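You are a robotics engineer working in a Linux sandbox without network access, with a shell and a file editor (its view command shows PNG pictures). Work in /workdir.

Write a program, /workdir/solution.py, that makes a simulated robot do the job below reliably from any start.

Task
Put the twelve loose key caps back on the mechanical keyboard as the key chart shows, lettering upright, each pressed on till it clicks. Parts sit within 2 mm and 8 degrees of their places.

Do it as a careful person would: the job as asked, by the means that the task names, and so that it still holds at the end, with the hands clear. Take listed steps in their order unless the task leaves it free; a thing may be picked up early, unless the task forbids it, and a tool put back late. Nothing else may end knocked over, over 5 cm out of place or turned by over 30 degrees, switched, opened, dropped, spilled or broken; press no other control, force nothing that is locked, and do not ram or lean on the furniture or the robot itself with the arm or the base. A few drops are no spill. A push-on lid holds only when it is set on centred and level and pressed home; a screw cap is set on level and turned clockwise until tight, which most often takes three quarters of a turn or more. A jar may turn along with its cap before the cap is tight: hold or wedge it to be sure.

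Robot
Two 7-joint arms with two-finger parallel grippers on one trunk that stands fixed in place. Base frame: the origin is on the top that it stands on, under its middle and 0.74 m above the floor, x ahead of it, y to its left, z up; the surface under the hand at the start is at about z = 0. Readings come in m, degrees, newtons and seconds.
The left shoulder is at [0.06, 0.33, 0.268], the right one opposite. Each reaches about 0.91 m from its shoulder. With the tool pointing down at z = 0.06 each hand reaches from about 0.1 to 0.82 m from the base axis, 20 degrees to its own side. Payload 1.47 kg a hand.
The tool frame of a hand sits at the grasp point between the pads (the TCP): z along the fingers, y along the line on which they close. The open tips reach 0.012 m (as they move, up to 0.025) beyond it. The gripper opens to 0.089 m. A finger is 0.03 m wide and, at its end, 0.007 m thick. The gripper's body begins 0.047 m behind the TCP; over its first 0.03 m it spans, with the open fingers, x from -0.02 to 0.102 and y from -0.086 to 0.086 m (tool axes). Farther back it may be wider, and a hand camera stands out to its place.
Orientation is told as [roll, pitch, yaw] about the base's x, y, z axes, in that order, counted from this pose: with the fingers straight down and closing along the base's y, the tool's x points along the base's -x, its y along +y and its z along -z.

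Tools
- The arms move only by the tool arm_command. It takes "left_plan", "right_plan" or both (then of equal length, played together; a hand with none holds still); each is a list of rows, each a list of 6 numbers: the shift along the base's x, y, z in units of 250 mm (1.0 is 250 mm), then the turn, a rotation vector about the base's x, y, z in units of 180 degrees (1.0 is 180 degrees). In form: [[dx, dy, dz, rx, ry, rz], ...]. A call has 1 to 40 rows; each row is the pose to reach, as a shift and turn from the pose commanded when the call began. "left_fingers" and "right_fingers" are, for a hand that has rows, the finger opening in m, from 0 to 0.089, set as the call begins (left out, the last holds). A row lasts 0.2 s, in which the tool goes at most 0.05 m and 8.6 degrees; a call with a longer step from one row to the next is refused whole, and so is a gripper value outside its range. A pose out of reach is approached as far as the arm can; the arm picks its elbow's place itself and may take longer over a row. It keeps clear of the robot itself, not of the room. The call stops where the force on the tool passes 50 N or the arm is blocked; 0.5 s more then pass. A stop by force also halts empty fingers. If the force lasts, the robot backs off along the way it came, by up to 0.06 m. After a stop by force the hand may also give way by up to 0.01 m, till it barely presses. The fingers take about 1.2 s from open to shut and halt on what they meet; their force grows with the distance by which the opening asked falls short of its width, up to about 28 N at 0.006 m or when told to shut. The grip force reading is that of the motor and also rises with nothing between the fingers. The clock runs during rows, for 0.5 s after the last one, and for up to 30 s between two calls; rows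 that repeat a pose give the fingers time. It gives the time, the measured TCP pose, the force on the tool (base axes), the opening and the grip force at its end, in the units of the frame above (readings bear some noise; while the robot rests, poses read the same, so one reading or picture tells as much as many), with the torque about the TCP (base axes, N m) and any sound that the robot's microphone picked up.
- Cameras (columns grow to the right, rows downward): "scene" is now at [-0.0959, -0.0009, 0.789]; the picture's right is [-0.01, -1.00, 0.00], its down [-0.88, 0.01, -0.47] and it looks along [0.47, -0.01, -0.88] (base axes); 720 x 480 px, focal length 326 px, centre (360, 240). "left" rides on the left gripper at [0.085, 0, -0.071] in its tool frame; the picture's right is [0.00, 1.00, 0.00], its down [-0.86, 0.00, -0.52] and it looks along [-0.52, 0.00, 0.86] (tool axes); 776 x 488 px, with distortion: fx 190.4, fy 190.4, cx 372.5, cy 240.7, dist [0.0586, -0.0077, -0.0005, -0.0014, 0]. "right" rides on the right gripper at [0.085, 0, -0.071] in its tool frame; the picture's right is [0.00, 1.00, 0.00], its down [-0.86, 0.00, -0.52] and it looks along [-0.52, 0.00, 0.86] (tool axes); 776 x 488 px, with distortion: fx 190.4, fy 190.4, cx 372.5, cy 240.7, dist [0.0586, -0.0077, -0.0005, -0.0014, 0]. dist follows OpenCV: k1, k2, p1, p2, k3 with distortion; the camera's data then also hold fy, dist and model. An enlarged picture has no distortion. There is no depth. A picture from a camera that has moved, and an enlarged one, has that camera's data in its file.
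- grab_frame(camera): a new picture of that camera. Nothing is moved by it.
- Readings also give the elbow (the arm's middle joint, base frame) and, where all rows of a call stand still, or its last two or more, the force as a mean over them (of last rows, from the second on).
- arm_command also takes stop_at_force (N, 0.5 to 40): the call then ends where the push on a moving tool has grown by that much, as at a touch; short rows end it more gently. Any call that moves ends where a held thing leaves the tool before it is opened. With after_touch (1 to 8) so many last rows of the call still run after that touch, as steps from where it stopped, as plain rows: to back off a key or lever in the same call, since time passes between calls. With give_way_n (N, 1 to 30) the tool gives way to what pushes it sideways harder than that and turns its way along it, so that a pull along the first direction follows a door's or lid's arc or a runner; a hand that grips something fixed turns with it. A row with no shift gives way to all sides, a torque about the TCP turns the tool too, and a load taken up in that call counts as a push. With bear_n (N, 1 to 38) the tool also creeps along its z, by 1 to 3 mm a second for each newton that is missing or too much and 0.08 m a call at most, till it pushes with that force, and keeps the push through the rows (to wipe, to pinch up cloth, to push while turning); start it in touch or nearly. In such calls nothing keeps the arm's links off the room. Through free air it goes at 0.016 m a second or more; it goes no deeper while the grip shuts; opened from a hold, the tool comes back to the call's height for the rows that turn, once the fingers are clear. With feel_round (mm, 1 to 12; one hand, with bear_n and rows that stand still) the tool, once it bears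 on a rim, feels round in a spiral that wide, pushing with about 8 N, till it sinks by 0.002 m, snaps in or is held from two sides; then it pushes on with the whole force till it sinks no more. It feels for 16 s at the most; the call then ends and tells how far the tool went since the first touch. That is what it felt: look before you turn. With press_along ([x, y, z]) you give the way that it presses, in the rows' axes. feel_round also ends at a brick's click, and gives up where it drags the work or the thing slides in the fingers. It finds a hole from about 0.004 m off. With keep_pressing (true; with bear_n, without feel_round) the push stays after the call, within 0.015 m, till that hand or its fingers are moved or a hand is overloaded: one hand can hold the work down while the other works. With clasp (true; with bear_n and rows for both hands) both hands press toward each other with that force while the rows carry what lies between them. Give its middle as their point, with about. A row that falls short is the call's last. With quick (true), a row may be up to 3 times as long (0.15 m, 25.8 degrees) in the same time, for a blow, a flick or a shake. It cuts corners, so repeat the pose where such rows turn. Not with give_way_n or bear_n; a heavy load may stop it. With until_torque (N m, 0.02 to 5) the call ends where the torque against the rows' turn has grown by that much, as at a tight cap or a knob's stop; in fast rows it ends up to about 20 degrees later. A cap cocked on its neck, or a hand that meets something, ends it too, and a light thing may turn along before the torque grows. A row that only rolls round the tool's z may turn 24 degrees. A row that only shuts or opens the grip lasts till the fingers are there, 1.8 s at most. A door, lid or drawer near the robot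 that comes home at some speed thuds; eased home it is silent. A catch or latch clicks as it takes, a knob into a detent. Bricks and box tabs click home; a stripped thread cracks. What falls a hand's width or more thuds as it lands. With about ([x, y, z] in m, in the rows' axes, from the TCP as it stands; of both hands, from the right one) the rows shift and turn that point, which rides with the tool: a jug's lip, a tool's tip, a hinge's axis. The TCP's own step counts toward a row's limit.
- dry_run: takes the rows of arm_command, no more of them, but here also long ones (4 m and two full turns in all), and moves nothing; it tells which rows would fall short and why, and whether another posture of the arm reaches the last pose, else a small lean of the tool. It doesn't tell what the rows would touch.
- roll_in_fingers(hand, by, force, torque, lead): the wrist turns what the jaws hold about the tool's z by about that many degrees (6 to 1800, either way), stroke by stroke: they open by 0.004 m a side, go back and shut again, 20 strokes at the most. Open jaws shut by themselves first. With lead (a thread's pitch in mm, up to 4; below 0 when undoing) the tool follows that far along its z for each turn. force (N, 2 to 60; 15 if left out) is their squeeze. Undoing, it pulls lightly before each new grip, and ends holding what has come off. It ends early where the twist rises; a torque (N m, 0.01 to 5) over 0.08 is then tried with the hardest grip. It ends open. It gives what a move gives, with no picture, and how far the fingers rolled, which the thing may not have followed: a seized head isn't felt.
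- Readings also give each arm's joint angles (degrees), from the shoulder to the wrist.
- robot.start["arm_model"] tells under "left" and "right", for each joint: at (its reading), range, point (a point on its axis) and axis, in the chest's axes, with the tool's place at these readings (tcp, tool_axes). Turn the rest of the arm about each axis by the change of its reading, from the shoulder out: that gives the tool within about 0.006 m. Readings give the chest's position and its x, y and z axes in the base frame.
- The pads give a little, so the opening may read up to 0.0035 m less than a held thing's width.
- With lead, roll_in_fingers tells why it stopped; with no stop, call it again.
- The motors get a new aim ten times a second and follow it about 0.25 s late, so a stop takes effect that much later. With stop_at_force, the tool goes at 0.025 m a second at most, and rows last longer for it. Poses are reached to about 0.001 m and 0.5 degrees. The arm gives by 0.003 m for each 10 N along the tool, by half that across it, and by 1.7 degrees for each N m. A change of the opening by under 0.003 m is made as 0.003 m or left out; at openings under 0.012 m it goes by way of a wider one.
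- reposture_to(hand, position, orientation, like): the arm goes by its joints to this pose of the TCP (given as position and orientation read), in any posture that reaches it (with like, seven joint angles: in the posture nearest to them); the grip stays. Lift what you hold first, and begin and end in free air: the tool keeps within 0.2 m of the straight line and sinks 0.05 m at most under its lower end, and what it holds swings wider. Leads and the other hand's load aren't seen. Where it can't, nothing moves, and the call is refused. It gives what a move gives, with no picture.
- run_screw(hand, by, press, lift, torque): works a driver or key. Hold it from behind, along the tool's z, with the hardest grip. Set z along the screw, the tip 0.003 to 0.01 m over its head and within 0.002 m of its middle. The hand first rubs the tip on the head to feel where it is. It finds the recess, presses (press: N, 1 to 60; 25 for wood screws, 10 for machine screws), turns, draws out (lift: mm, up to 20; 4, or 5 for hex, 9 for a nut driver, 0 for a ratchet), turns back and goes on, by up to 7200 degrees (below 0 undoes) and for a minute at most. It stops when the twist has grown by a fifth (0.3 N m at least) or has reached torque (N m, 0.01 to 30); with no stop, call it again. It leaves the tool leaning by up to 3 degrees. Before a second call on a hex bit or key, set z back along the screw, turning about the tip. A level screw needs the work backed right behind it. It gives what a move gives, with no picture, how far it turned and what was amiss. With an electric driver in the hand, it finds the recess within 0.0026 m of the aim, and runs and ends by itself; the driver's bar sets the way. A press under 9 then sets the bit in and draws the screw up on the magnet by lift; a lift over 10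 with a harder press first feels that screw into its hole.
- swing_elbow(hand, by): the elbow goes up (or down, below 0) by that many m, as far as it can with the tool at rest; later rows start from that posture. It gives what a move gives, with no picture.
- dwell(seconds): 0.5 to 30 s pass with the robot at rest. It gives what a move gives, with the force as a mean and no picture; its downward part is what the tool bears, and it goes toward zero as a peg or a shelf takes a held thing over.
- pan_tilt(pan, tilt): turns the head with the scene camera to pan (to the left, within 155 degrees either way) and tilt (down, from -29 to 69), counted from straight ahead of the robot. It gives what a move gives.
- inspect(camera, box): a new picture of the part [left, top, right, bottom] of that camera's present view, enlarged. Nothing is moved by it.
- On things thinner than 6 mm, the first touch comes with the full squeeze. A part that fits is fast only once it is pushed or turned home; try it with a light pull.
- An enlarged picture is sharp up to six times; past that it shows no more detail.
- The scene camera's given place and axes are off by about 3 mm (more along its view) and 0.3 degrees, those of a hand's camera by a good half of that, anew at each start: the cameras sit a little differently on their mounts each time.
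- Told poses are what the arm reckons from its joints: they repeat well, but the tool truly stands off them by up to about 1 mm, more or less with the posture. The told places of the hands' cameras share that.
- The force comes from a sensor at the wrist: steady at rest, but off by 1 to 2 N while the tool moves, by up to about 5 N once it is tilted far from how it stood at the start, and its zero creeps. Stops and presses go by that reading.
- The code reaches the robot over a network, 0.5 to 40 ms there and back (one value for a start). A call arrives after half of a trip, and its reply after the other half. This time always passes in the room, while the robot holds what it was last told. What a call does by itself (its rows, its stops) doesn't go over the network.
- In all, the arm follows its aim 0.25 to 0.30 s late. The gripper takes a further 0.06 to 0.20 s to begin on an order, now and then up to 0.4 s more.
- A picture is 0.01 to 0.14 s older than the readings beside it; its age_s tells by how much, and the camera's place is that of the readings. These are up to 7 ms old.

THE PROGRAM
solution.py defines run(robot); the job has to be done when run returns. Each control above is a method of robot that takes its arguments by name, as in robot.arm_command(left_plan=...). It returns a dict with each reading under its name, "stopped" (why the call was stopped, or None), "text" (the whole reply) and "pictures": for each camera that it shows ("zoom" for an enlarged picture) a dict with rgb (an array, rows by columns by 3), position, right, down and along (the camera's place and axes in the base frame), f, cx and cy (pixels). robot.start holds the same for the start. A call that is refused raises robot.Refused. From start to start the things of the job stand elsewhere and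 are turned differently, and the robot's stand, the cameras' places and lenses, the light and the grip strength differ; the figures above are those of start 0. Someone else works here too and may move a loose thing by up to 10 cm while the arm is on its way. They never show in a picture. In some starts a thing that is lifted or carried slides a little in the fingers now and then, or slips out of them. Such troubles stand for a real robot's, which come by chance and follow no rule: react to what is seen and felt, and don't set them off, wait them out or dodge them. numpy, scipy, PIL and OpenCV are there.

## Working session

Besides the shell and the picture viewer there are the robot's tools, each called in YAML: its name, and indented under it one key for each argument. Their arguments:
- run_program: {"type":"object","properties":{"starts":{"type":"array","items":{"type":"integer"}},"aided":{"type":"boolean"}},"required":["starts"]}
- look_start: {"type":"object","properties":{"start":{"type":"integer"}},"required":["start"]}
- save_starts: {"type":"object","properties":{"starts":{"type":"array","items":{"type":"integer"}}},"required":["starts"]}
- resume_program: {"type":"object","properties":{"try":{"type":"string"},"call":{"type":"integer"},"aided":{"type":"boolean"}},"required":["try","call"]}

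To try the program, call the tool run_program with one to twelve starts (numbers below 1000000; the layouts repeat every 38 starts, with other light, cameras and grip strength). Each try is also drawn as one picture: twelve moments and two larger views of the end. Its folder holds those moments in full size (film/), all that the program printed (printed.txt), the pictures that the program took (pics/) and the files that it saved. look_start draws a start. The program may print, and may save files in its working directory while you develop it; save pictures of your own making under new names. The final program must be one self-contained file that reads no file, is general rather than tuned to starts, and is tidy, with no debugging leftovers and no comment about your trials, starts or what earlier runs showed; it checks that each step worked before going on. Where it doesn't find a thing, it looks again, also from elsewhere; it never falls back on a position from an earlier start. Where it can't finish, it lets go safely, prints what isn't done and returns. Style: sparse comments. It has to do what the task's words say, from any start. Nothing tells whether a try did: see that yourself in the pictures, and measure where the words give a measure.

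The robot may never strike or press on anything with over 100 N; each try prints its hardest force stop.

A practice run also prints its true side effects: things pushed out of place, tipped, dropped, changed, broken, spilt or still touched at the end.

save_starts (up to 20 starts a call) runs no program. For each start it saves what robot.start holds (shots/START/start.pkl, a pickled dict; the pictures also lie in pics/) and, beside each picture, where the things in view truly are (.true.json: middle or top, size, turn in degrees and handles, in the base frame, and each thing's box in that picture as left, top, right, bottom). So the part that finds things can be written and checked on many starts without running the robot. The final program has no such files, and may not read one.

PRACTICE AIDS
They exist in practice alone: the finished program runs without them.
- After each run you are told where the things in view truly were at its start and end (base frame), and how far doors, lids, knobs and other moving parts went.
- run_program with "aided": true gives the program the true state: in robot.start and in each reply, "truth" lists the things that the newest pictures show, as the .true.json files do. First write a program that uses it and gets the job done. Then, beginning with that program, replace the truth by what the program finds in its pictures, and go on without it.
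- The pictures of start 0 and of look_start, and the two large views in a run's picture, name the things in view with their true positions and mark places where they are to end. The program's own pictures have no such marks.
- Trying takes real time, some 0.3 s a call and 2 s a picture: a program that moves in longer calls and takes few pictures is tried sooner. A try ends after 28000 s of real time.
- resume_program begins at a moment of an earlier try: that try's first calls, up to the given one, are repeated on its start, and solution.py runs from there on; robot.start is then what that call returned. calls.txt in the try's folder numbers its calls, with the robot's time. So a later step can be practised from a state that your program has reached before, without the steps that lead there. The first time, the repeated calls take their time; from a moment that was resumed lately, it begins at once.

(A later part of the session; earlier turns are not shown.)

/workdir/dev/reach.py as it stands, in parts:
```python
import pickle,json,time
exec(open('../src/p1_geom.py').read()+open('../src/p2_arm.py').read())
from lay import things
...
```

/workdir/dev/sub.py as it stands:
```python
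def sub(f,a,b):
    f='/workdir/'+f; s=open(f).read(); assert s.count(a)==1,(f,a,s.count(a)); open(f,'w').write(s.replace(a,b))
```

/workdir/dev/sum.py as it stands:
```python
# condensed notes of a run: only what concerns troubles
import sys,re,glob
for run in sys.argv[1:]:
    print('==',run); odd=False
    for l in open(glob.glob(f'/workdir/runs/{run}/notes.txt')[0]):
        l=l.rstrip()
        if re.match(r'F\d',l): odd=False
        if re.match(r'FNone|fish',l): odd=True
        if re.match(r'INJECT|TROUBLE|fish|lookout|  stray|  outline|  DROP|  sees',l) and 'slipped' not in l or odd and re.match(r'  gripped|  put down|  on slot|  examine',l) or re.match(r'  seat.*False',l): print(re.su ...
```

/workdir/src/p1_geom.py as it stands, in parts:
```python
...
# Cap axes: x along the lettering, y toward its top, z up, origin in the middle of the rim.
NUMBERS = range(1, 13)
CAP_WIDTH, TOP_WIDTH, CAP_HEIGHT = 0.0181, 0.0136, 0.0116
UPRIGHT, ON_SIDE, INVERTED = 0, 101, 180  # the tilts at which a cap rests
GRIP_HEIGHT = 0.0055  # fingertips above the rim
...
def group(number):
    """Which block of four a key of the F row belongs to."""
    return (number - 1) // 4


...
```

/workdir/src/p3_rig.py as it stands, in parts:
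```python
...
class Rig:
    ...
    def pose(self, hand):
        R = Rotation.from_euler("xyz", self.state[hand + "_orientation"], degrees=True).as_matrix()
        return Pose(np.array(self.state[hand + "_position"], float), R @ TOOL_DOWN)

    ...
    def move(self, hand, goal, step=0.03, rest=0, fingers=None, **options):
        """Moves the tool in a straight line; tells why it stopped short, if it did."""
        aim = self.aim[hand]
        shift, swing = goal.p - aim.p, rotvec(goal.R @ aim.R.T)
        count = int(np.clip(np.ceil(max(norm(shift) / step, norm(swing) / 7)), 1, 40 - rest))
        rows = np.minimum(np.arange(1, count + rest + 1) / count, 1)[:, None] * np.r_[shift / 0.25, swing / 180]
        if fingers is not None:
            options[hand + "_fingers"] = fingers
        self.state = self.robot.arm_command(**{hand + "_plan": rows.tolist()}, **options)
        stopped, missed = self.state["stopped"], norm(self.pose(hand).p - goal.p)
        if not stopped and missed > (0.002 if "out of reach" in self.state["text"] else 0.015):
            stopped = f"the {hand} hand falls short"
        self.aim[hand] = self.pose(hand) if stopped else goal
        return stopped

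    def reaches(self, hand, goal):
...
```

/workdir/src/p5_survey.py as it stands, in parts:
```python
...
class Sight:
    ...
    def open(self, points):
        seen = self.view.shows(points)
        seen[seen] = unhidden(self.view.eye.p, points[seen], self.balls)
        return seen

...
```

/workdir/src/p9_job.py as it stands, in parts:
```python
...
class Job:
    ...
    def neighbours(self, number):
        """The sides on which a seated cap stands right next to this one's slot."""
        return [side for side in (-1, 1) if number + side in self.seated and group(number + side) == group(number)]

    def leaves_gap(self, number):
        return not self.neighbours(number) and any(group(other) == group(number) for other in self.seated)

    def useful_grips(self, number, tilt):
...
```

run_program:
  starts: [39,42,44,45,47,48,52,53]

```text
start 39: the program ran to its end; ended at 1027 s after 913 calls; force stops 0; side effects: none; picture: runs/040_start39/film.png
truly, at the start (base frame, m): key cap middle [0.161, 0.273, 0.006], turned 32.0 degrees; key cap middle [0.121, 0.103, 0.006], turned -97.0 degrees; key cap middle [0.187, -0.397, 0.006], turned 76.0 degrees; key cap middle [0.226, -0.409, 0.006], turned -118.0 degrees; key cap middle [0.026, -0.172, 0.006], turned 105.0 degrees; key cap middle [0.315, 0.193, 0.006], turned 31.0 degrees; key cap middle [0.192, -0.256, 0.006], turned -97.0 degrees; key cap middle [0.032, 0.174, 0.006], turned -102.0 degrees; key cap middle [0.132, 0.187, 0.006], turned 95.0 degrees; key cap middle [0.244, 0.251, 0.006], turned -67.0 degrees; key cap middle [0.276, -0.452, 0.006], turned 67.0 degrees; key cap middle [0.242, -0.312, 0.006], turned -74.0 degrees; key chart middle [0.43, -0.108, 0.089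], turned -85.0 degrees; mechanical keyboard middle [0.23, -0.05, 0.018], turned -90.0 degrees
truly, at the end (base frame, m): key cap middle [0.285, 0.076, 0.03], turned -90.0 degrees; key cap middle [0.285, 0.057, 0.03], turned -90.0 degrees; key cap middle [0.285, 0.038, 0.03], turned -90.0 degrees; key cap middle [0.285, 0.019, 0.03], turned -90.0 degrees; key cap middle [0.285, -0.01, 0.03], turned -90.0 degrees; key cap middle [0.285, -0.029, 0.03], turned -90.0 degrees; key cap middle [0.285, -0.048, 0.03], turned -90.0 degrees; key cap middle [0.285, -0.067, 0.03], turned -90.0 degrees; key cap middle [0.285, -0.095, 0.03], turned -91.0 degrees; key cap middle [0.285, -0.115, 0.03], turned -90.0 degrees; key cap middle [0.285, -0.134, 0.03], turned -90.0 degrees; key cap middle [0.285, -0.153, 0.03], turned -90.0 degrees
TROUBLE a cap slipped out of the fingers
TROUBLE a cap slipped out of the fingers
TROUBLE a cap slipped out of the fingers
All twelve caps are on.

start 42: the program ran to its end; ended at 534 s after 495 calls; force stops 0; side effects: none; picture: runs/040_start42/film.png
truly, at the start (base frame, m): key cap middle [0.218, -0.088, 0.006], turned -46.0 degrees; key cap middle [0.144, -0.135, 0.006], turned -176.0 degrees; key cap middle [0.168, -0.605, 0.006], turned -28.0 degrees; key cap middle [0.24, -0.554, 0.006], turned -28.0 degrees; key cap middle [0.179, -0.456, 0.006], turned 151.0 degrees; key cap middle [0.461, 0.016, 0.006], turned 134.0 degrees; key cap middle [0.191, -0.565, 0.006], turned -99.0 degrees; key cap middle [0.101, -0.128, 0.006], turned -3.0 degrees; key cap middle [0.348, -0.063, 0.006], turned -92.0 degrees; key cap middle [0.315, -0.631, 0.006], turned -174.0 degrees; key cap middle [0.336,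 -0.567, 0.006], turned 42.0 degrees; key chart middle [0.499, -0.247, 0.089], turned -101.0 degrees; mechanical keyboard middle [0.28, -0.3, 0.018], turned -90.0 degrees
truly, at the end (base frame, m): key cap middle [0.335, -0.174, 0.03], turned -90.0 degrees; key cap middle [0.335, -0.193, 0.03], turned -90.0 degrees; key cap middle [0.335, -0.212, 0.03], turned -90.0 degrees; key cap middle [0.335, -0.231, 0.03], turned -90.0 degrees; key cap middle [0.335, -0.259, 0.03], turned -90.0 degrees; key cap middle [0.335, -0.278, 0.03], turned -90.0 degrees; key cap middle [0.335, -0.297, 0.03], turned -90.0 degrees; key cap middle [0.335, -0.317, 0.03], turned -90.0 degrees; key cap middle [0.335, -0.345, 0.03], turned -90.0 degrees; key cap middle [0.335, -0.364, 0.03], turned -90.0 degrees; key cap middle [0.335, -0.383, 0.03], turned -89.0 degrees; key cap middle [0.335, -0.402, 0.03], turned -90.0 degrees
All twelve caps are on.

start 44: the program ran to its end; ended at 565 s after 512 calls; force stops 0; side effects: none; picture: runs/040_start44/film.png
truly, at the start (base frame, m): key cap middle [0.4, -0.039, 0.006], turned -72.0 degrees; key cap middle [0.387, -0.276, 0.006], turned -144.0 degrees; key cap middle [0.292, -0.707, 0.006], turned -94.0 degrees; key cap middle [0.151, -0.644, 0.006], turned -151.0 degrees; key cap middle [0.165, -0.4, 0.006], turned -133.0 degrees; key cap middle [0.353, -0.051, 0.006], turned 66.0 degrees; key cap middle [0.282, -0.666, 0.006], turned 145.0 degrees; key cap middle [0.136, -0.203, 0.006], turned 115.0 degrees; key cap middle [0.13, -0.12, 0.006], turned 13.0 degrees; key cap middle [0.387, -0.232, 0.006], turned 180.0 degrees; key cap middle [0.425, -0.774, 0.006], turned 50.0 degrees; key cap middle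 [0.409, -0.517, 0.006], turned 107.0 degrees; key chart middle [0.526, -0.278, 0.089], turned -85.0 degrees; colour ink cartridge middle [0.321, 0.299, 0.11], turned -90.0 degrees; black ink cartridge middle [0.321, 0.326, 0.11], turned -90.0 degrees; clogged print head middle [0.316, 0.31, 0.095], turned -90.0 degrees
truly, at the end (base frame, m): key cap middle [0.335, -0.274, 0.03], turned -90.0 degrees; key cap middle [0.335, -0.293, 0.03], turned -90.0 degrees; key cap middle [0.335, -0.312, 0.03], turned -90.0 degrees; key cap middle [0.335, -0.331, 0.03], turned -90.0 degrees; key cap middle [0.335, -0.359, 0.03], turned -90.0 degrees; key cap middle [0.335, -0.379, 0.03], turned -90.0 degrees; key cap middle [0.335, -0.398, 0.03], turned -90.0 degrees; key cap middle [0.335, -0.417, 0.03], turned -90.0 degrees; key cap middle [0.335, -0.445, 0.03], turned -90.0 degrees; key cap middle [0.335, -0.464, 0.03], turned -90.0 degrees; key cap middle [0.335, -0.483, 0.03], turned -90.0 degrees; key cap middle [0.335, -0.502, 0.03], turned -90.0 degrees
All twelve caps are on.

start 45: the program ran to its end; ended at 699 s after 632 calls; force stops 0; side effects: none; picture: runs/040_start45/film.png
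truly, at the start (base frame, m): key cap middle [0.271, 0.399, 0.006], turned -38.0 degrees; key cap middle [0.293, 0.26, 0.006], turned 72.0 degrees; key cap middle [0.343, -0.233, 0.006], turned 75.0 degrees; key cap middle [0.011, -0.219, 0.006], turned -77.0 degrees; key cap middle [0.121, -0.096, 0.006], turned 54.0 degrees; key cap middle [0.472, 0.285, 0.006], turned -179.0 degrees; key cap middle [0.066, -0.197, 0.006], turned -11.0 degrees; key cap middle [0.182, 0.277, 0.006], turned 103.0 degrees; key cap middle [0.019, 0.237, 0.006], turned 4.0 degrees; key cap middle [0.413, 0.291, 0.006], turned -53.0 degrees; key cap middle [0.336, -0.167, 0.006], turned -141.0 degrees; key cap middle [0.166, -0.188, 0.006], turned -70.0 degrees; key chart middle [0.482, 0.029, 0.089], turned -92.0 degrees; mechanical keyboard middle [0.23, 0.05, 0.018], turned -90.0 degrees
truly, at the end (base frame, m): key cap middle [0.285, 0.176, 0.03], turned -90.0 degrees; key cap middle [0.285, 0.157, 0.03], turned -90.0 degrees; key cap middle [0.285, 0.138, 0.03], turned -90.0 degrees; key cap middle [0.285, 0.119, 0.03], turned -90.0 degrees; key cap middle [0.285, 0.091, 0.03], turned -90.0 degrees; key cap middle [0.285, 0.071, 0.03], turned -90.0 degrees; key cap middle [0.285, 0.052, 0.03], turned -90.0 degrees; key cap middle [0.285, 0.033, 0.03], turned -90.0 degrees; key cap middle [0.285, 0.005, 0.03], turned -90.0 degrees; key cap middle [0.285, -0.014, 0.03], turned -90.0 degrees; key cap middle [0.285, -0.033, 0.03], turned -89.0 degrees; key cap middle [0.285, -0.052, 0.03], turned -90.0 degrees
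TROUBLE the left hand falls short
TROUBLE a cap slipped out of the fingers
TROUBLE the right arm finds no way
All twelve caps are on.

start 47: the program ran to its end; ended at 547 s after 536 calls; force stops 0; side effects: none; picture: runs/040_start47/film.png
truly, at the start (base frame, m): key cap middle [0.199, -0.032, 0.006], turned 132.0 degrees; key cap middle [0.372, -0.108, 0.006], turned -95.0 degrees; key cap middle [0.219, -0.626, 0.006], turned 106.0 degrees; key cap middle [0.305, -0.777, 0.006], turned -58.0 degrees; key cap middle [0.097, -0.632, 0.006], turned 31.0 degrees; key cap middle [0.277, -0.041, 0.006], turned -87.0 degrees; key cap middle [0.381, -0.584, 0.006], turned -52.0 degrees; key cap middle [0.181, -0.339, 0.006], turned -91.0 degrees; key cap middle [0.21, -0.154, 0.006], turned -130.0 degrees; key cap middle [0.384, -0.343, 0.006], turned -90.0 degrees; key cap middle [0.331, -0.608, 0.006], turned 8.0 degrees; key cap middle [0.401, -0.694, 0.006], turned 163.0 degrees; key chart middle [0.516, -0.464, 0.089], turned -90.0 degrees; colour ink cartridge middle [0.321, 0.299, 0.11], turned -90.0 degrees; mechanical keyboard middle [0.28, -0.4, 0.018], turned -90.0 degrees
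truly, at the end (base frame, m): key cap middle [0.335, -0.274, 0.03], turned -90.0 degrees; key cap middle [0.335, -0.293, 0.03], turned -90.0 degrees; key cap middle [0.335, -0.312, 0.03], turned -90.0 degrees; key cap middle [0.335, -0.331, 0.03], turned -90.0 degrees; key cap middle [0.335, -0.359, 0.03], turned -90.0 degrees; key cap middle [0.335, -0.378, 0.03], turned -90.0 degrees; key cap middle [0.335, -0.397, 0.03], turned -90.0 degrees; key cap middle [0.335, -0.417, 0.03], turned -90.0 degrees; key cap middle [0.335, -0.445, 0.03], turned -90.0 degrees; key cap middle [0.335, -0.464, 0.03], turned -90.0 degrees; key cap middle [0.335, -0.483, 0.03], turned -90.0 degrees; key cap middle [0.335, -0.502, 0.03], turned -90.0 degrees
All twelve caps are on.

start 48: the program ran to its end; ended at 646 s after 581 calls; force stops 0; side effects: none; picture: runs/040_start48/film.png
truly, at the start (base frame, m): key cap middle [0.312, 0.355, 0.006], turned -53.0 degrees; key cap middle [0.214, 0.298, 0.006], turned -179.0 degrees; key cap middle [0.15, -0.167, 0.006], turned -113.0 degrees; key cap middle [0.096, -0.217, 0.006], turned 51.0 degrees; key cap middle [0.08, -0.055, 0.006], turned 61.0 degrees; key cap middle [0.171, 0.381, 0.006], turned 135.0 degrees; key cap middle [0.332, -0.099, 0.006], turned -96.0 degrees; key cap middle [0.066, 0.159, 0.006], turned 38.0 degrees; key cap middle [0.334, 0.171, 0.006], turned -92.0 degrees; key cap middle [0.187, -0.216, 0.006], turned 71.0 degrees; key cap middle [0.369, 0.033, 0.006], turned 66.0 degrees; key chart middle [0.498, 0.11, 0.089], turned -98.0 degrees; mechanical keyboard middle [0.23, 0.05, 0.018], turned -90.0 degrees
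truly, at the end (base frame, m): key cap middle [0.285, 0.176, 0.03], turned -90.0 degrees; key cap middle [0.285, 0.157, 0.03], turned -90.0 degrees; key cap middle [0.285, 0.138, 0.03], turned -90.0 degrees; key cap middle [0.285, 0.119, 0.03], turned -90.0 degrees; key cap middle [0.285, 0.091, 0.03], turned -90.0 degrees; key cap middle [0.285, 0.071, 0.03], turned -90.0 degrees; key cap middle [0.285, 0.052, 0.03], turned -90.0 degrees; key cap middle [0.285, 0.033, 0.03], turned -90.0 degrees; key cap middle [0.285, 0.005, 0.03], turned -90.0 degrees; key cap middle [0.285, -0.014, 0.03], turned -90.0 degrees; key cap middle [0.285, -0.033, 0.03], turned -90.0 degrees; key cap middle [0.285, -0.052, 0.03], turned -90.0 degrees
All twelve caps are on.

start 52: the program ran to its end; ended at 720 s after 651 calls; force stops 0; side effects: none; picture: runs/040_start52/film.png
truly, at the start (base frame, m): key cap middle [0.234, -0.015, 0.006], turned -58.0 degrees; key cap middle [0.251, -0.152, 0.006], turned 109.0 degrees; key cap middle [0.158, -0.752, 0.006], turned -50.0 degrees; key cap middle [0.123, -0.61, 0.006], turned 7.0 degrees; key cap middle [0.141, -0.566, 0.006], turned -25.0 degrees; key cap middle [0.425, -0.22, 0.006], turned 108.0 degrees; key cap middle [0.397, -0.589, 0.006], turned 78.0 degrees; key cap middle [0.172, -0.485, 0.006], turned -53.0 degrees; key cap middle [0.013, -0.208, 0.006], turned 57.0 degrees; key cap middle [0.398, -0.348, 0.006], turned 66.0 degrees; key cap middle [0.476, -0.649, 0.006], turned 171.0 degrees; key cap middle [0.257, -0.622, 0.006], turned -37.0 degrees; key chart middle [0.535, -0.3, 0.089], turned -91.0 degrees; colour ink cartridge middle [0.321, 0.299, 0.11], turned -90.0 degrees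; inkjet printer middle [0.34, 0.31, 0.063], turned -90.0 degrees; clogged print head middle [0.316, 0.31, 0.095], turned -90.0 degrees
truly, at the end (base frame, m): key cap middle [0.335, -0.274, 0.03], turned -90.0 degrees; key cap middle [0.335, -0.293, 0.03], turned -90.0 degrees; key cap middle [0.335, -0.312, 0.03], turned -90.0 degrees; key cap middle [0.335, -0.332, 0.03], turned -90.0 degrees; key cap middle [0.335, -0.36, 0.03], turned -90.0 degrees; key cap middle [0.335, -0.379, 0.03], turned -90.0 degrees; key cap middle [0.335, -0.398, 0.03], turned -90.0 degrees; key cap middle [0.335, -0.417, 0.03], turned -91.0 degrees; key cap middle [0.335, -0.446, 0.03], turned -90.0 degrees; key cap middle [0.335, -0.465, 0.03], turned -90.0 degrees; key cap middle [0.335, -0.484, 0.03], turned -90.0 degrees; key cap middle [0.334, -0.503, 0.03], turned -90.0 degrees
TROUBLE a cap slipped out of the fingers
All twelve caps are on.

start 53: the program ran to its end; ended at 519 s after 510 calls; force stops 0; side effects: none; picture: runs/040_start53/film.png
truly, at the start (base frame, m): key cap middle [0.218, 0.117, 0.006], turned 33.0 degrees; key cap middle [0.225, -0.089, 0.006], turned -6.0 degrees; key cap middle [0.242, -0.59, 0.006], turned -109.0 degrees; key cap middle [0.054, -0.597, 0.006], turned -177.0 degrees; key cap middle [0.107, -0.419, 0.006], turned 14.0 degrees; key cap middle [0.365, 0.056, 0.006], turned 108.0 degrees; key cap middle [0.396, -0.445, 0.006], turned -38.0 degrees; key cap middle [0.173, -0.128, 0.006], turned 66.0 degrees; key cap middle [0.352, -0.067, 0.006], turned -112.0 degrees; key cap middle [0.389, -0.157, 0.006], turned -31.0 degrees; key cap middle [0.308, -0.542, 0.006], turned -52.0 degrees; key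 cap middle [0.5, -0.487, 0.006], turned -69.0 degrees; key chart middle [0.538, -0.207, 0.089], turned -87.0 degrees; mechanical keyboard middle [0.28, -0.3, 0.018], turned -90.0 degrees
truly, at the end (base frame, m): key cap middle [0.334, -0.174, 0.03], turned -90.0 degrees; key cap middle [0.334, -0.193, 0.03], turned -90.0 degrees; key cap middle [0.334, -0.212, 0.03], turned -90.0 degrees; key cap middle [0.334, -0.231, 0.03], turned -90.0 degrees; key cap middle [0.334, -0.26, 0.03], turned -90.0 degrees; key cap middle [0.334, -0.279, 0.03], turned -90.0 degrees; key cap middle [0.334, -0.298, 0.03], turned -90.0 degrees; key cap middle [0.334, -0.317, 0.03], turned -90.0 degrees; key cap middle [0.334, -0.346, 0.03], turned -91.0 degrees; key cap middle [0.333, -0.365, 0.03], turned -90.0 degrees; key cap middle [0.333, -0.384, 0.03], turned -90.0 degrees; key cap middle [0.333, -0.403, 0.03], turned -90.0 degrees
All twelve caps are on.
```

```bash
cd /workdir; python3 dev/sum.py 040_start39 040_start45 040_start52 | cut -c1-120; grep -n -B7 "TROUBLE the left hand falls\|TROUBLE the right arm finds" runs/040_start45/notes.txt | cut -c1-200; grep -c SPLIT runs/040*/notes.txt; grep -h "keyboard" runs/040*/notes.txt | awk 'NR%2==1' | head -12
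```

```text
== 040_start39
 seat 6 nb [] rubbed 0 nudge [0. 0.] False
 seat 11 nb [-1] rubbed 0 nudge [0. 0.] False
 outline 0 0.68 [16.5 -5.3 0. ] 96
 outline 180 0.1 [-17.6 -24.1 0. ] 83
 DROP at [0.231 0.1976 0.0711] stopped (right hand): the held thing left the tool; the commanded pose is now the measure
 stray None ['scene', 'left', 'right']
 outline 180 0.81 [-0.4 0.5 -0. ] 20
 outline 180 0.8 [ 1. -0.5 0. ] 20
 gripped 0.0181 25.6 [ 1. 0.3 -0.1] False
 put down [0.26 0.2 0. ] 30.0 [ 0.8 0.1 -1.9]
 outline 101 0.72 [3. 1.8 0. ] 30
 outline 101 0.82 [ 0.9 -0.1 0. ] 25
 gripped 0.0181 26.4 [-0.1 1.1 0.3] False
 put down [0.35 0.17 0. ] 180.0 [-0.4 0.1 -1.8]
 DROP at [ 0.2941 -0.3124 0.0666] stopped in row 8 (left hand): the held thing left the tool; the commanded pose is now 
 seat 5 nb [1] rubbed 0 nudge [0. 0.] False
 seat 5 nb [1] rubbed 0 nudge [0. 0.] False
 DROP at [ 0.285 -0.006 0.0784] stopped in row 1 (left hand): the held thing left the tool; the commanded pose is now th
 stray [-0.052 0.039 0.019] ['scene', 'left', 'right']
fish [-0.052 0.039 0.019] right 0.029 [-0.052 0.049 0.0293] [ 14. 14. -89.] 466 474
 on slot None
 gripped 0.0204 26.2 [ 0.5 -0.6 0.1] False
 put down [0.29 0.23 0. ] -150.0 [ 0.1 -0.4 -0.4]
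 outline 101 0.66 [-0.7 -0.5 -0. ] -180
 outline 101 0.72 [0. 0. 0.] -180
 gripped 0.0181 25.4 [ 0.2 -0.1 0.2] False
 put down [0.29 0.23 0. ] -150.0 [ 0.3 -0.6 -0.2]
 outline 101 0.67 [ 0.2 -0.8 -0. ] -155
 outline 101 0.79 [ 0. 0. -0.] -150
 gripped 0.0181 25.7 [-0.5 0.3 0.4] False
 put down [0.26 0.2 0. ] 30.0 [ 0.2 -0.5 -1.8]
 outline 101 0.09 [ 14.6 -33.6 0. ] -115
 outline 101 0.37 [ 26.2 -17.2 0. ] -180
 seat 5 nb [1] rubbed 0 nudge [0. 0.] False
== 040_start45
TROUBLE the left hand falls short
 stray [0.103 0.055 0.029] ['scene', 'left', 'right']
fish [0.103 0.055 0.029] left 0.038 [0.0961 0.051 0.0375] [ -42. -11. -145.] 196 196
 on slot 12 0.973 [ 1.4 0.6 -0. ] -0.4
 on slot 12 0.975 [1.4 0.8 0. ] -0.2
 on slot 12 0.969 [ 1.2 0.1 -0. ] -0.2
 DROP at [0.2766 0.0971 0.1048] stopped (right hand): the held thing left the tool; the commanded pose is now the measur
 stray [0.043 0.002 0.036] ['scene', 'left', 'right']
fish [0.043 0.002 0.036] right 0.038 [0.043 0.002 0.0372] [ 0. 0. -30.] 32 32
 on slot None
 gripped 0.0235 27.4 [0. 0.1 0.5] False
 put down [ 0.32 -0.19 0. ] -90.0 [-0.7 0.1 1. ]
 examine 8 0.985 0.088 [0.5 0.1 0. ] -145.2
TROUBLE the right arm finds no way
== 040_start52
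 seat 10 nb [] rubbed 0 nudge [0. 0.] False
 DROP at [ 0.3445 -0.5621 0.0957] stopped (right hand): the held thing left the tool; the commanded pose is now the meas
 stray None ['scene', 'left', 'right']
 outline 101 0.65 [-0. -0.6 0. ] -90
 outline 101 0.71 [ 0.4 -0. 0. ] -85
 gripped 0.0116 27.4 [ 0.2 -0.3 -0. ] False
 put down [ 0.44 -0.61 0. ] -90.0 [ 0.2 0.2 -0.2]
 outline 101 0.77 [-0.4 -1.2 0. ] -90
 outline 101 0.87 [0.3 0.7 0. ] -90
 gripped 0.0182 28.2 [0.4 0.5 0.1] False
 put down [ 0.38 -0.64 0. ] 180.0 [ 0.5 -0.3 -1.5]
 seat 2 nb [-1] rubbed 0 nudge [0. 0.] False
 outline 101 0.33 [-20.3 -30.8 0. ] -90
 outline 101 0.01 [-21.2 -21. 0. ] 80
 examine 10 0.981 0.185 [ 2. -0.3 0. ] 0.4
138-     False [-0.1  0.   2.7] [-2.1  5.9 12.3] 0.0156
139-     False [-0.1  0.   2.6] [-2.6  5.1 13.4] 0.0156
140-     False [-0.1  0.   2.6] [-3.   6.1 15.8] 0.0156
141-     False [-0.1  0.1  2.3] [-3.9  6.1 19.2] 0.0156
142-     False [-0.1  0.2  2.3] [-3.   4.7 20.5] 0.0156
143-     False [-0.1  0.2  2.2] [-3.9  7.  25.4] 0.0156
144-     False [-0.1  0.2  2.2] [-4.2  6.3 26.9] 0.0156
145:TROUBLE the left hand falls short
--
335-  travel right 2 2 off 1.0 t 623.5
336-  examine 9 0.970 0.112 [-4.7  5.5  0. ] -0.3
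337-  gripped 0.0172 28.0 [-0.2 -0.2  0.3] False
338-  in hand 9 0.885 p [11.4 -0.3 30.2] r 4.6 w 0.0172
339-@ 571 t 633.5
340-  SPLIT @ 572 1 right [71.0, 22.0, -7.0, 125.0, -95.0, -26.0, -104.0] [57.0, 31.0, 9.0, 113.0, -33.0, 2.0, -6.0]
341-  SPLIT @ 572 0 right [71.0, 22.0, -7.0, 125.0, -95.0, -26.0, -104.0] [64.0, 26.0, 1.0, 119.0, -64.0, -12.0, -55.0]
342:TROUBLE the right arm finds no way
runs/040_start39/notes.txt:2
runs/040_start42/notes.txt:4
runs/040_start44/notes.txt:0
runs/040_start45/notes.txt:2
runs/040_start47/notes.txt:2
runs/040_start48/notes.txt:0
runs/040_start52/notes.txt:4
runs/040_start53/notes.txt:0
  keyboard 0.81 [230.3 -47.5] -90.2 0.80 [227.6 -51.1] -89.8 0.72 [227. -51.] -89.7
  keyboard 0.81 [230.4 -47.6] -90.2 0.80 [228.2 -51.5] -89.8 0.75 [228.  -51.8] -89.9
  keyboard 0.79 [ 276.2 -301.5] -90.2 0.84 [ 278.9 -301. ] -89.9 0.80 [ 278.8 -300.9] -89.9
  keyboard 0.71 [232.   47.7] -90.3 0.85 [226.6  47.5] -89.9 0.80 [227.2  49.5] -89.9
  keyboard 0.71 [231.9  47.7] -90.2 0.85 [226.4  47.9] -89.9 0.81 [227.7  50.3] -89.9
  keyboard 0.75 [ 281.5 -401.4] -89.9 0.75 [ 278.8 -404.8] -89.9 0.82 [ 278.2 -400.1] -89.8
  keyboard 0.81 [ 278.  -398.6] -90.3 0.80 [ 278.  -408.2] -89.9 0.84 [ 278.4 -398.7] -89.7
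  keyboard 0.79 [ 280.7 -301.2] -89.9 0.76 [ 274.4 -305.8] -90.3 0.71 [ 276.8 -300.2] -90.0
```

```bash
cd /workdir && sed -n 118,137p runs/040_start45/notes.txt | cut -c1-150; python3 - <<'EOF'
import glob,re,collections
rows=collections.defaultdict(list)
for f in sorted(glob.glob('/workdir/runs/040*/notes.txt')+glob.glob('/workdir/runs/03[589]*/notes.txt')):
    L=open(f).read().split('\n')
    for i,l in enumerate(L):
        m=re.match(r'  seat (\d+) nb (\[.*?\]) rubbed (\d).*True',l)
        if m:
            j=i+1; F=[]
            while L[j].startswith('     '):
                v=re.findall(r'\[(.*?)\]',L[j]); F.append((L[j].split()[0],float(v[0].split()[2]),float(v[1].split()[2]))); j+=1
            n=int(m[1]); rows[(n if n in (1,12,4,5,8,9) else 0,m[2],m[3])].append((round(max(x[2] for x in F)),F[-1][0][0]))
for k in sorted(rows): print(k,' '.join(f'{a}{"" if b=="T" else "!"}' for a,b in sorted(rows[k])))
EOF
grep -n "falls short\|out of reach" runs/040_start45/moves.txt | head -3; awk '$2>236 && $2<262' runs/040_start45/moves.txt | tail -0
```

```text
  on slot 5 0.986 [ 0.5 -0.4 -0. ] 0.2
@ 197 t 202.0
F12 0 [ 0.1686 -0.1897  0.    ] -70 180 0 0 0.005 0.03 False left [ 51.  28.  30. 112. -19.  45.  21.] 109
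  travel right 1 2 off 0.3 t 206.7
  travel left 1 2 off 0.3 t 211.3
  examine 12 0.980 0.149 [-2.3  1.9  0. ] 0.1
  gripped 0.0156 27.5 [0.3 0.1 0.1] False
  in hand 12 0.979 p [-5.5 -0.1 30.6] r 0.0 w 0.0156
@ 210 t 219.8
  travel left 2 2 off 0.3 t 222.2
  row [12] [-0.8  0.7  0. ] 0.1 -89.98
  in hand 12 0.974 p [-5.4 -0.  30.6] r -0.0 w 0.0156
  seat 12 nb [-1] rubbed 0 nudge [0. 0.] True
     False [0.5 0.  8.3] [0. 0. 0.] 0.0156
     False [0.1 0.  7.4] [0.2 0.  0.1] 0.0156
     False [0.3 0.1 6.1] [ 0.  -0.1 -0.1] 0.0156
     False [-0.6  0.1  4. ] [0.2 0.  0.1] 0.0156
     False [0.1 0.1 2.9] [-0.8  0.3  0.7] 0.0156
     False [ 0.1 -0.1  2.7] [-1.7  2.   5.3] 0.0156
     False [ 0.1 -0.1  2.7] [-2.   3.2  7.8] 0.0156
(0, '[-1, 1]', '2') 28
(0, '[-1]', '0') 2 2 3 3 3 4 4 4 4 4 5 5 5 6 6 6 6 6 6 6 6 13 19
(0, '[-1]', '1') 3
(0, '[1]', '0') 2 3 3 3 4 4 4 4 5 6 6 6 6 6 6 7 7 7 7 8 8 9 11 13
(0, '[]', '0') 3 3 3 3 4 4 5 5 5 5 5 5 6 6 6 6 6 7 7 7 8 9 9 12 14 14
(1, '[1]', '0') 3 5 6 7 8 12 13
(1, '[1]', '1') 7 9
(1, '[]', '0') 6 6 7 8
(4, '[-1]', '0') 3 4 4 5 6 6 6 6 7 7 9
(4, '[]', '0') 2
(5, '[1]', '0') 3 3 4 6 6 7 8 8 9
(5, '[1]', '1') 8 17
(5, '[]', '0') 5 7
(8, '[-1]', '0') 2 3 3 3 4 4 5 5 6 8 8 9
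(8, '[]', '0') 8
(9, '[1]', '0') 3 4 4 5 6 6 6 7 8 8 9 16
(9, '[]', '0') 4
(12, '[-1]', '0') 8! 8! 9! 10! 12! 23 25 27! 27 27 27 27 32!
(12, '[]', '0') 1 4 6 8
```

```bash
cd /workdir && awk '$1>=230 && $1<=240' runs/040_start45/moves.txt | cut -c1-230; grep -h -A14 "seat 12 nb \[-1\]" runs/040_start42/notes.txt runs/040_start44/notes.txt | cut -c1-90 | head -24; grep -h -B1 -A1 SPLIT runs/040*/notes.txt | grep "SPLIT" | cut -c1-150
```

```text
230 238.2 arm l [-0.2  0.3 -1.5] at [ 0.2845 -0.0571  0.0576] [-0.1  0.5 90.4] F [-2.4  5.8 11.7] w 0.0156 [ 30  14  29 133 -12  34 -21]  
231 239.3 arm l [-0.2  0.6 -1.5] at [ 0.2845 -0.0571  0.0575] [-0.2  0.7 90.3] F [-2.9  5.  12.8] w 0.0156 [ 30  14  29 134 -12  34 -21]  
232 240.4 arm l [-0.3  0.5 -1.5] at [ 0.2845 -0.0571  0.0575] [-0.1  0.7 90.3] F [-3.3  6.  15.2] w 0.0156 [ 30  14  29 134 -12  34 -21]  
233 241.6 arm l [-0.3  0.6 -1.5] at [ 0.2845 -0.057   0.0572] [-0.2  0.9 90.2] F [-4.2  6.  18.6] w 0.0156 [ 30  14  29 134 -12  34 -21]  
234 242.7 arm l [-0.4  0.6 -1.5] at [ 0.2845 -0.0569  0.0572] [-0.4  1.  90.2] F [-3.3  4.6 19.9] w 0.0156 [ 30  14  29 134 -12  33 -21]  
235 243.9 arm l [-0.3  0.5 -1.5] at [ 0.2845 -0.0569  0.0571] [-0.4  1.1 90.2] F [-4.2  6.9 24.8] w 0.0156 [ 30  14  30 134 -12  33 -21]  
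236 245.0 arm l [-0.4  0.7 -1.5] at [ 0.2845 -0.0569  0.0571] [-0.4  1.2 90.2] F [-4.5  6.2 26.3] w 0.0156 [ 30  14  30 134 -12  33 -22]  
237 246.2 arm l [-0.4  0.6 -1.5] at [ 0.2844 -0.0569  0.057 ] [-0.5  1.3 90.2] F [-3.6  6.9 28.5] w 0.0156 [ 30  14  30 134 -12  33 -21]  
238 246.9 arm l [0. 0. 0.] at [ 0.2844 -0.0569  0.057 ] [-0.5  1.3 90.2] F [-3.6  7.1 28.4] w 0.0156 [ 30  14  30 134 -12  33 -21]  
239 249.4 arm l [0. 0. 0.] at [ 0.2844 -0.0567  0.0575] [-0.5  1.3 90.2] F [-0.2 -0.3 -0.5] w 0.0244 [ 30  14  30 134 -12  33 -21]  
240 250.8 arm l [ 0.2 -0.2 37.9] at [ 0.2815 -0.0533  0.0801] [ 0.6 -0.5 90.7] F [-0.1 -0.1 -0.7] w 0.0244 [ 29  10  31 133  -8  39 -24]  
  seat 12 nb [-1] rubbed 0 nudge [0. 0.] True
     False [ 0.3 -0.1  9. ] [0. 0. 0.] 0.016
     False [-0.4 -0.   8. ] [-0.2 -0.4  0.4] 0.016
     False [-0.3 -0.2  6.6] [-0.4 -0.3  0.2] 0.016
     False [ 0.1 -0.2  5.2] [-0.5 -0.1  0.2] 0.016
     False [ 0.3 -0.2  5.1] [-2.7  1.   5.7] 0.016
     False [ 0.3 -0.1  5.1] [-3.9  1.2  8.7] 0.016
  row [12] [ 0.4 -0.1 -0. ] -0.7 -89.89
  in hand 12 0.971 p [-4.7  0.1 30.3] r 0.0 w 0.016
  seat 12 nb [-1] rubbed 0 nudge [1.4 0. ] True
     False [0.1 0.1 8.8] [0. 0. 0.] 0.016
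     False [ 0.2 -0.2  8. ] [-0.1  0.  -0.1] 0.016
     False [ 0.5 -0.4  6.5] [-0.1  0.   1.3] 0.016
     False [-0.7  1.   4.1] [ 0.3  0.1 -0.4] 0.016
     False [-0.5  0.5  3.4] [-1.8  2.1  2.2] 0.016
     False [-0.6  0.6  3.3] [-2.1  1.2  5.4] 0.016
     False [-0.5  0.7  3.1] [-3.2  1.6  8.3] 0.016
     False [-0.5  0.9  3. ] [-5.7  2.1 14. ] 0.016
     False [-0.5  0.9  2.9] [-4.9  2.6 15.9] 0.016
     False [-0.4  0.8  2.8] [-5.9  3.  18.6] 0.016
     False [-0.5  0.9  2.6] [-6.5  4.  22.9] 0.016
     False [-0.5  0.9  2.5] [-7.6  4.5 25.7] 0.016
     False [-0.4  1.3  1.5] [-6.6  2.5 23.8] 0.016
     True [-0.6  1.4  0.5] [-5.9  3.9 26.8] 0.016
  SPLIT @ 609 1 right [54.0, 28.0, 26.0, 122.0, -101.0, 44.0, 132.0] [55.0, 26.0, 23.0, 122.0, -89.0, 37.0, 30.0]
  SPLIT @ 610 1 right [53.0, 26.0, 25.0, 122.0, -89.0, 38.0, 30.0] [55.0, 23.0, 20.0, 123.0, -76.0, 30.0, -72.0]
  SPLIT @ 462 1 right [43.0, -48.0, -79.0, 152.0, 118.0, -58.0, -120.0] [42.0, -44.0, -66.0, 153.0, 88.0, -35.0, -109.0]
  SPLIT @ 463 1 right [40.0, -42.0, -65.0, 153.0, 89.0, -33.0, -108.0] [41.0, -40.0, -53.0, 155.0, 58.0, -12.0, -98.0]
  SPLIT @ 463 0 right [40.0, -42.0, -65.0, 153.0, 89.0, -33.0, -108.0] [41.0, -41.0, -59.0, 154.0, 74.0, -22.0, -103.0]
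  SPLIT @ 464 0 right [40.0, -41.0, -59.0, 154.0, 74.0, -22.0, -103.0] [41.0, -40.0, -53.0, 155.0, 58.0, -12.0, -98.0]
  SPLIT @ 572 1 right [71.0, 22.0, -7.0, 125.0, -95.0, -26.0, -104.0] [57.0, 31.0, 9.0, 113.0, -33.0, 2.0, -6.0]
  SPLIT @ 572 0 right [71.0, 22.0, -7.0, 125.0, -95.0, -26.0, -104.0] [64.0, 26.0, 1.0, 119.0, -64.0, -12.0, -55.0]
  SPLIT @ 533 1 right [8.0, -24.0, -28.0, 162.0, -18.0, 41.0, -95.0] [4.0, -22.0, -14.0, 119.0, -9.0, 83.0, -47.0]
  SPLIT @ 534 1 right [2.0, -22.0, -13.0, 119.0, -8.0, 83.0, -48.0] [0.0, -20.0, 0.0, 75.0, 0.0, 125.0, 0.0]
  SPLIT @ 482 1 right [12.0, -28.0, -53.0, 160.0, 108.0, -31.0, 121.0] [-2.0, -26.0, -48.0, 161.0, 76.0, -15.0, 98.0]
  SPLIT @ 483 1 right [-3.0, -26.0, -47.0, 162.0, 75.0, -15.0, 99.0] [-16.0, -25.0, -43.0, 162.0, 45.0, 0.0, 75.0]
  SPLIT @ 483 0 right [-3.0, -26.0, -47.0, 162.0, 75.0, -15.0, 99.0] [-10.0, -25.0, -45.0, 162.0, 60.0, -7.0, 87.0]
  SPLIT @ 484 0 right [-10.0, -25.0, -44.0, 161.0, 64.0, -7.0, 84.0] [-16.0, -25.0, -43.0, 162.0, 45.0, 0.0, 75.0]
```

```bash
cd /workdir && cat > /tmp/e.py <<'EOF'
exec(open('dev/sub.py').read())
sub('src/p1_geom.py','''    """Which block of four a key of the F row belongs to."""
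    return (number - 1) // 4''','''    """Which block of the F row a key belongs to."""
    return min((number - 1) // 4, 2)''')
sub('src/p1_geom.py','''NUMBERS = range(1, 13)
''','''NUMBERS = range(1, 13)
PRINT_KEY = 13  # stands close enough to F12 to count as its neighbour
''')
sub('src/p9_job.py','''        """The sides on which a seated cap stands right next to this one's slot."""
        return [side for side in (-1, 1) if number + side in self.seated and group(number + side) == group(number)]

    def leaves_gap(self, number):
        return not self.neighbours(number) and any(group(other) == group(number) for other in self.seated)
''','''        """The sides on which a cap stands right next to this one's slot."""
        return [side for side in (-1, 1) if number + side in self.block_mates(number)]

    def block_mates(self, number):
        return {other for other in self.seated | {PRINT_KEY} if group(other) == group(number)}

    def leaves_gap(self, number):
        return bool(self.block_mates(number)) and not self.neighbours(number)
''')
sub('src/p3_rig.py','''        if not stopped and missed > (0.002 if "out of reach" in self.state["text"] else 0.015):
            stopped = f"the {hand} hand falls short"
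        self.aim[hand] = self.pose(hand) if stopped else goal
        return stopped
''','''        if not stopped and missed > 0.002 and "out of reach" in self.state["text"]:
            stopped = f"the {hand} hand does not reach"
        self.aim[hand] = self.pose(hand) if stopped else goal
        return stopped or (f"the {hand} hand falls short" if missed > 0.022 else None)
''')
EOF
python3 /tmp/e.py; sh build.sh; grep -l "falls short" runs/0[23]*/notes.txt runs/0[23]*/printed.txt; grep -h "out of reach" runs/*/calls.txt runs/*/printed.txt runs/*/notes.txt | cut -c1-300 | head -3
```

```text
2014 lines
runs/024_start5/notes.txt
runs/035_start17/notes.txt
runs/024_start5/printed.txt
runs/035_start17/printed.txt
 t 44.2 [0.2369, 0.2225, 0.1109] [-1.9, -11.8, -69.6] F [-0.5, 0.3, 0.2] w 0.0887 0.1 q [5.1, -63.9, 23.8, 180.6, 37.2, 60.7, 108.8] {'left hand out of reach, approached as far as the arm can': "row 10 (row 10: the arm would meet the robot's body; short by 0.012 m and 5.0 degrees)"}
['t: 304.4', "left hand out of reach, approached as far as the arm can: row 1 (row 1: the arm would meet the robot's body; short by 0.007 m and 0.0 degrees)", "left joints allow a turn about the tool's z of: [0.0, 0.0]", 'head pan, tilt: [0.0, 61.9]']
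```

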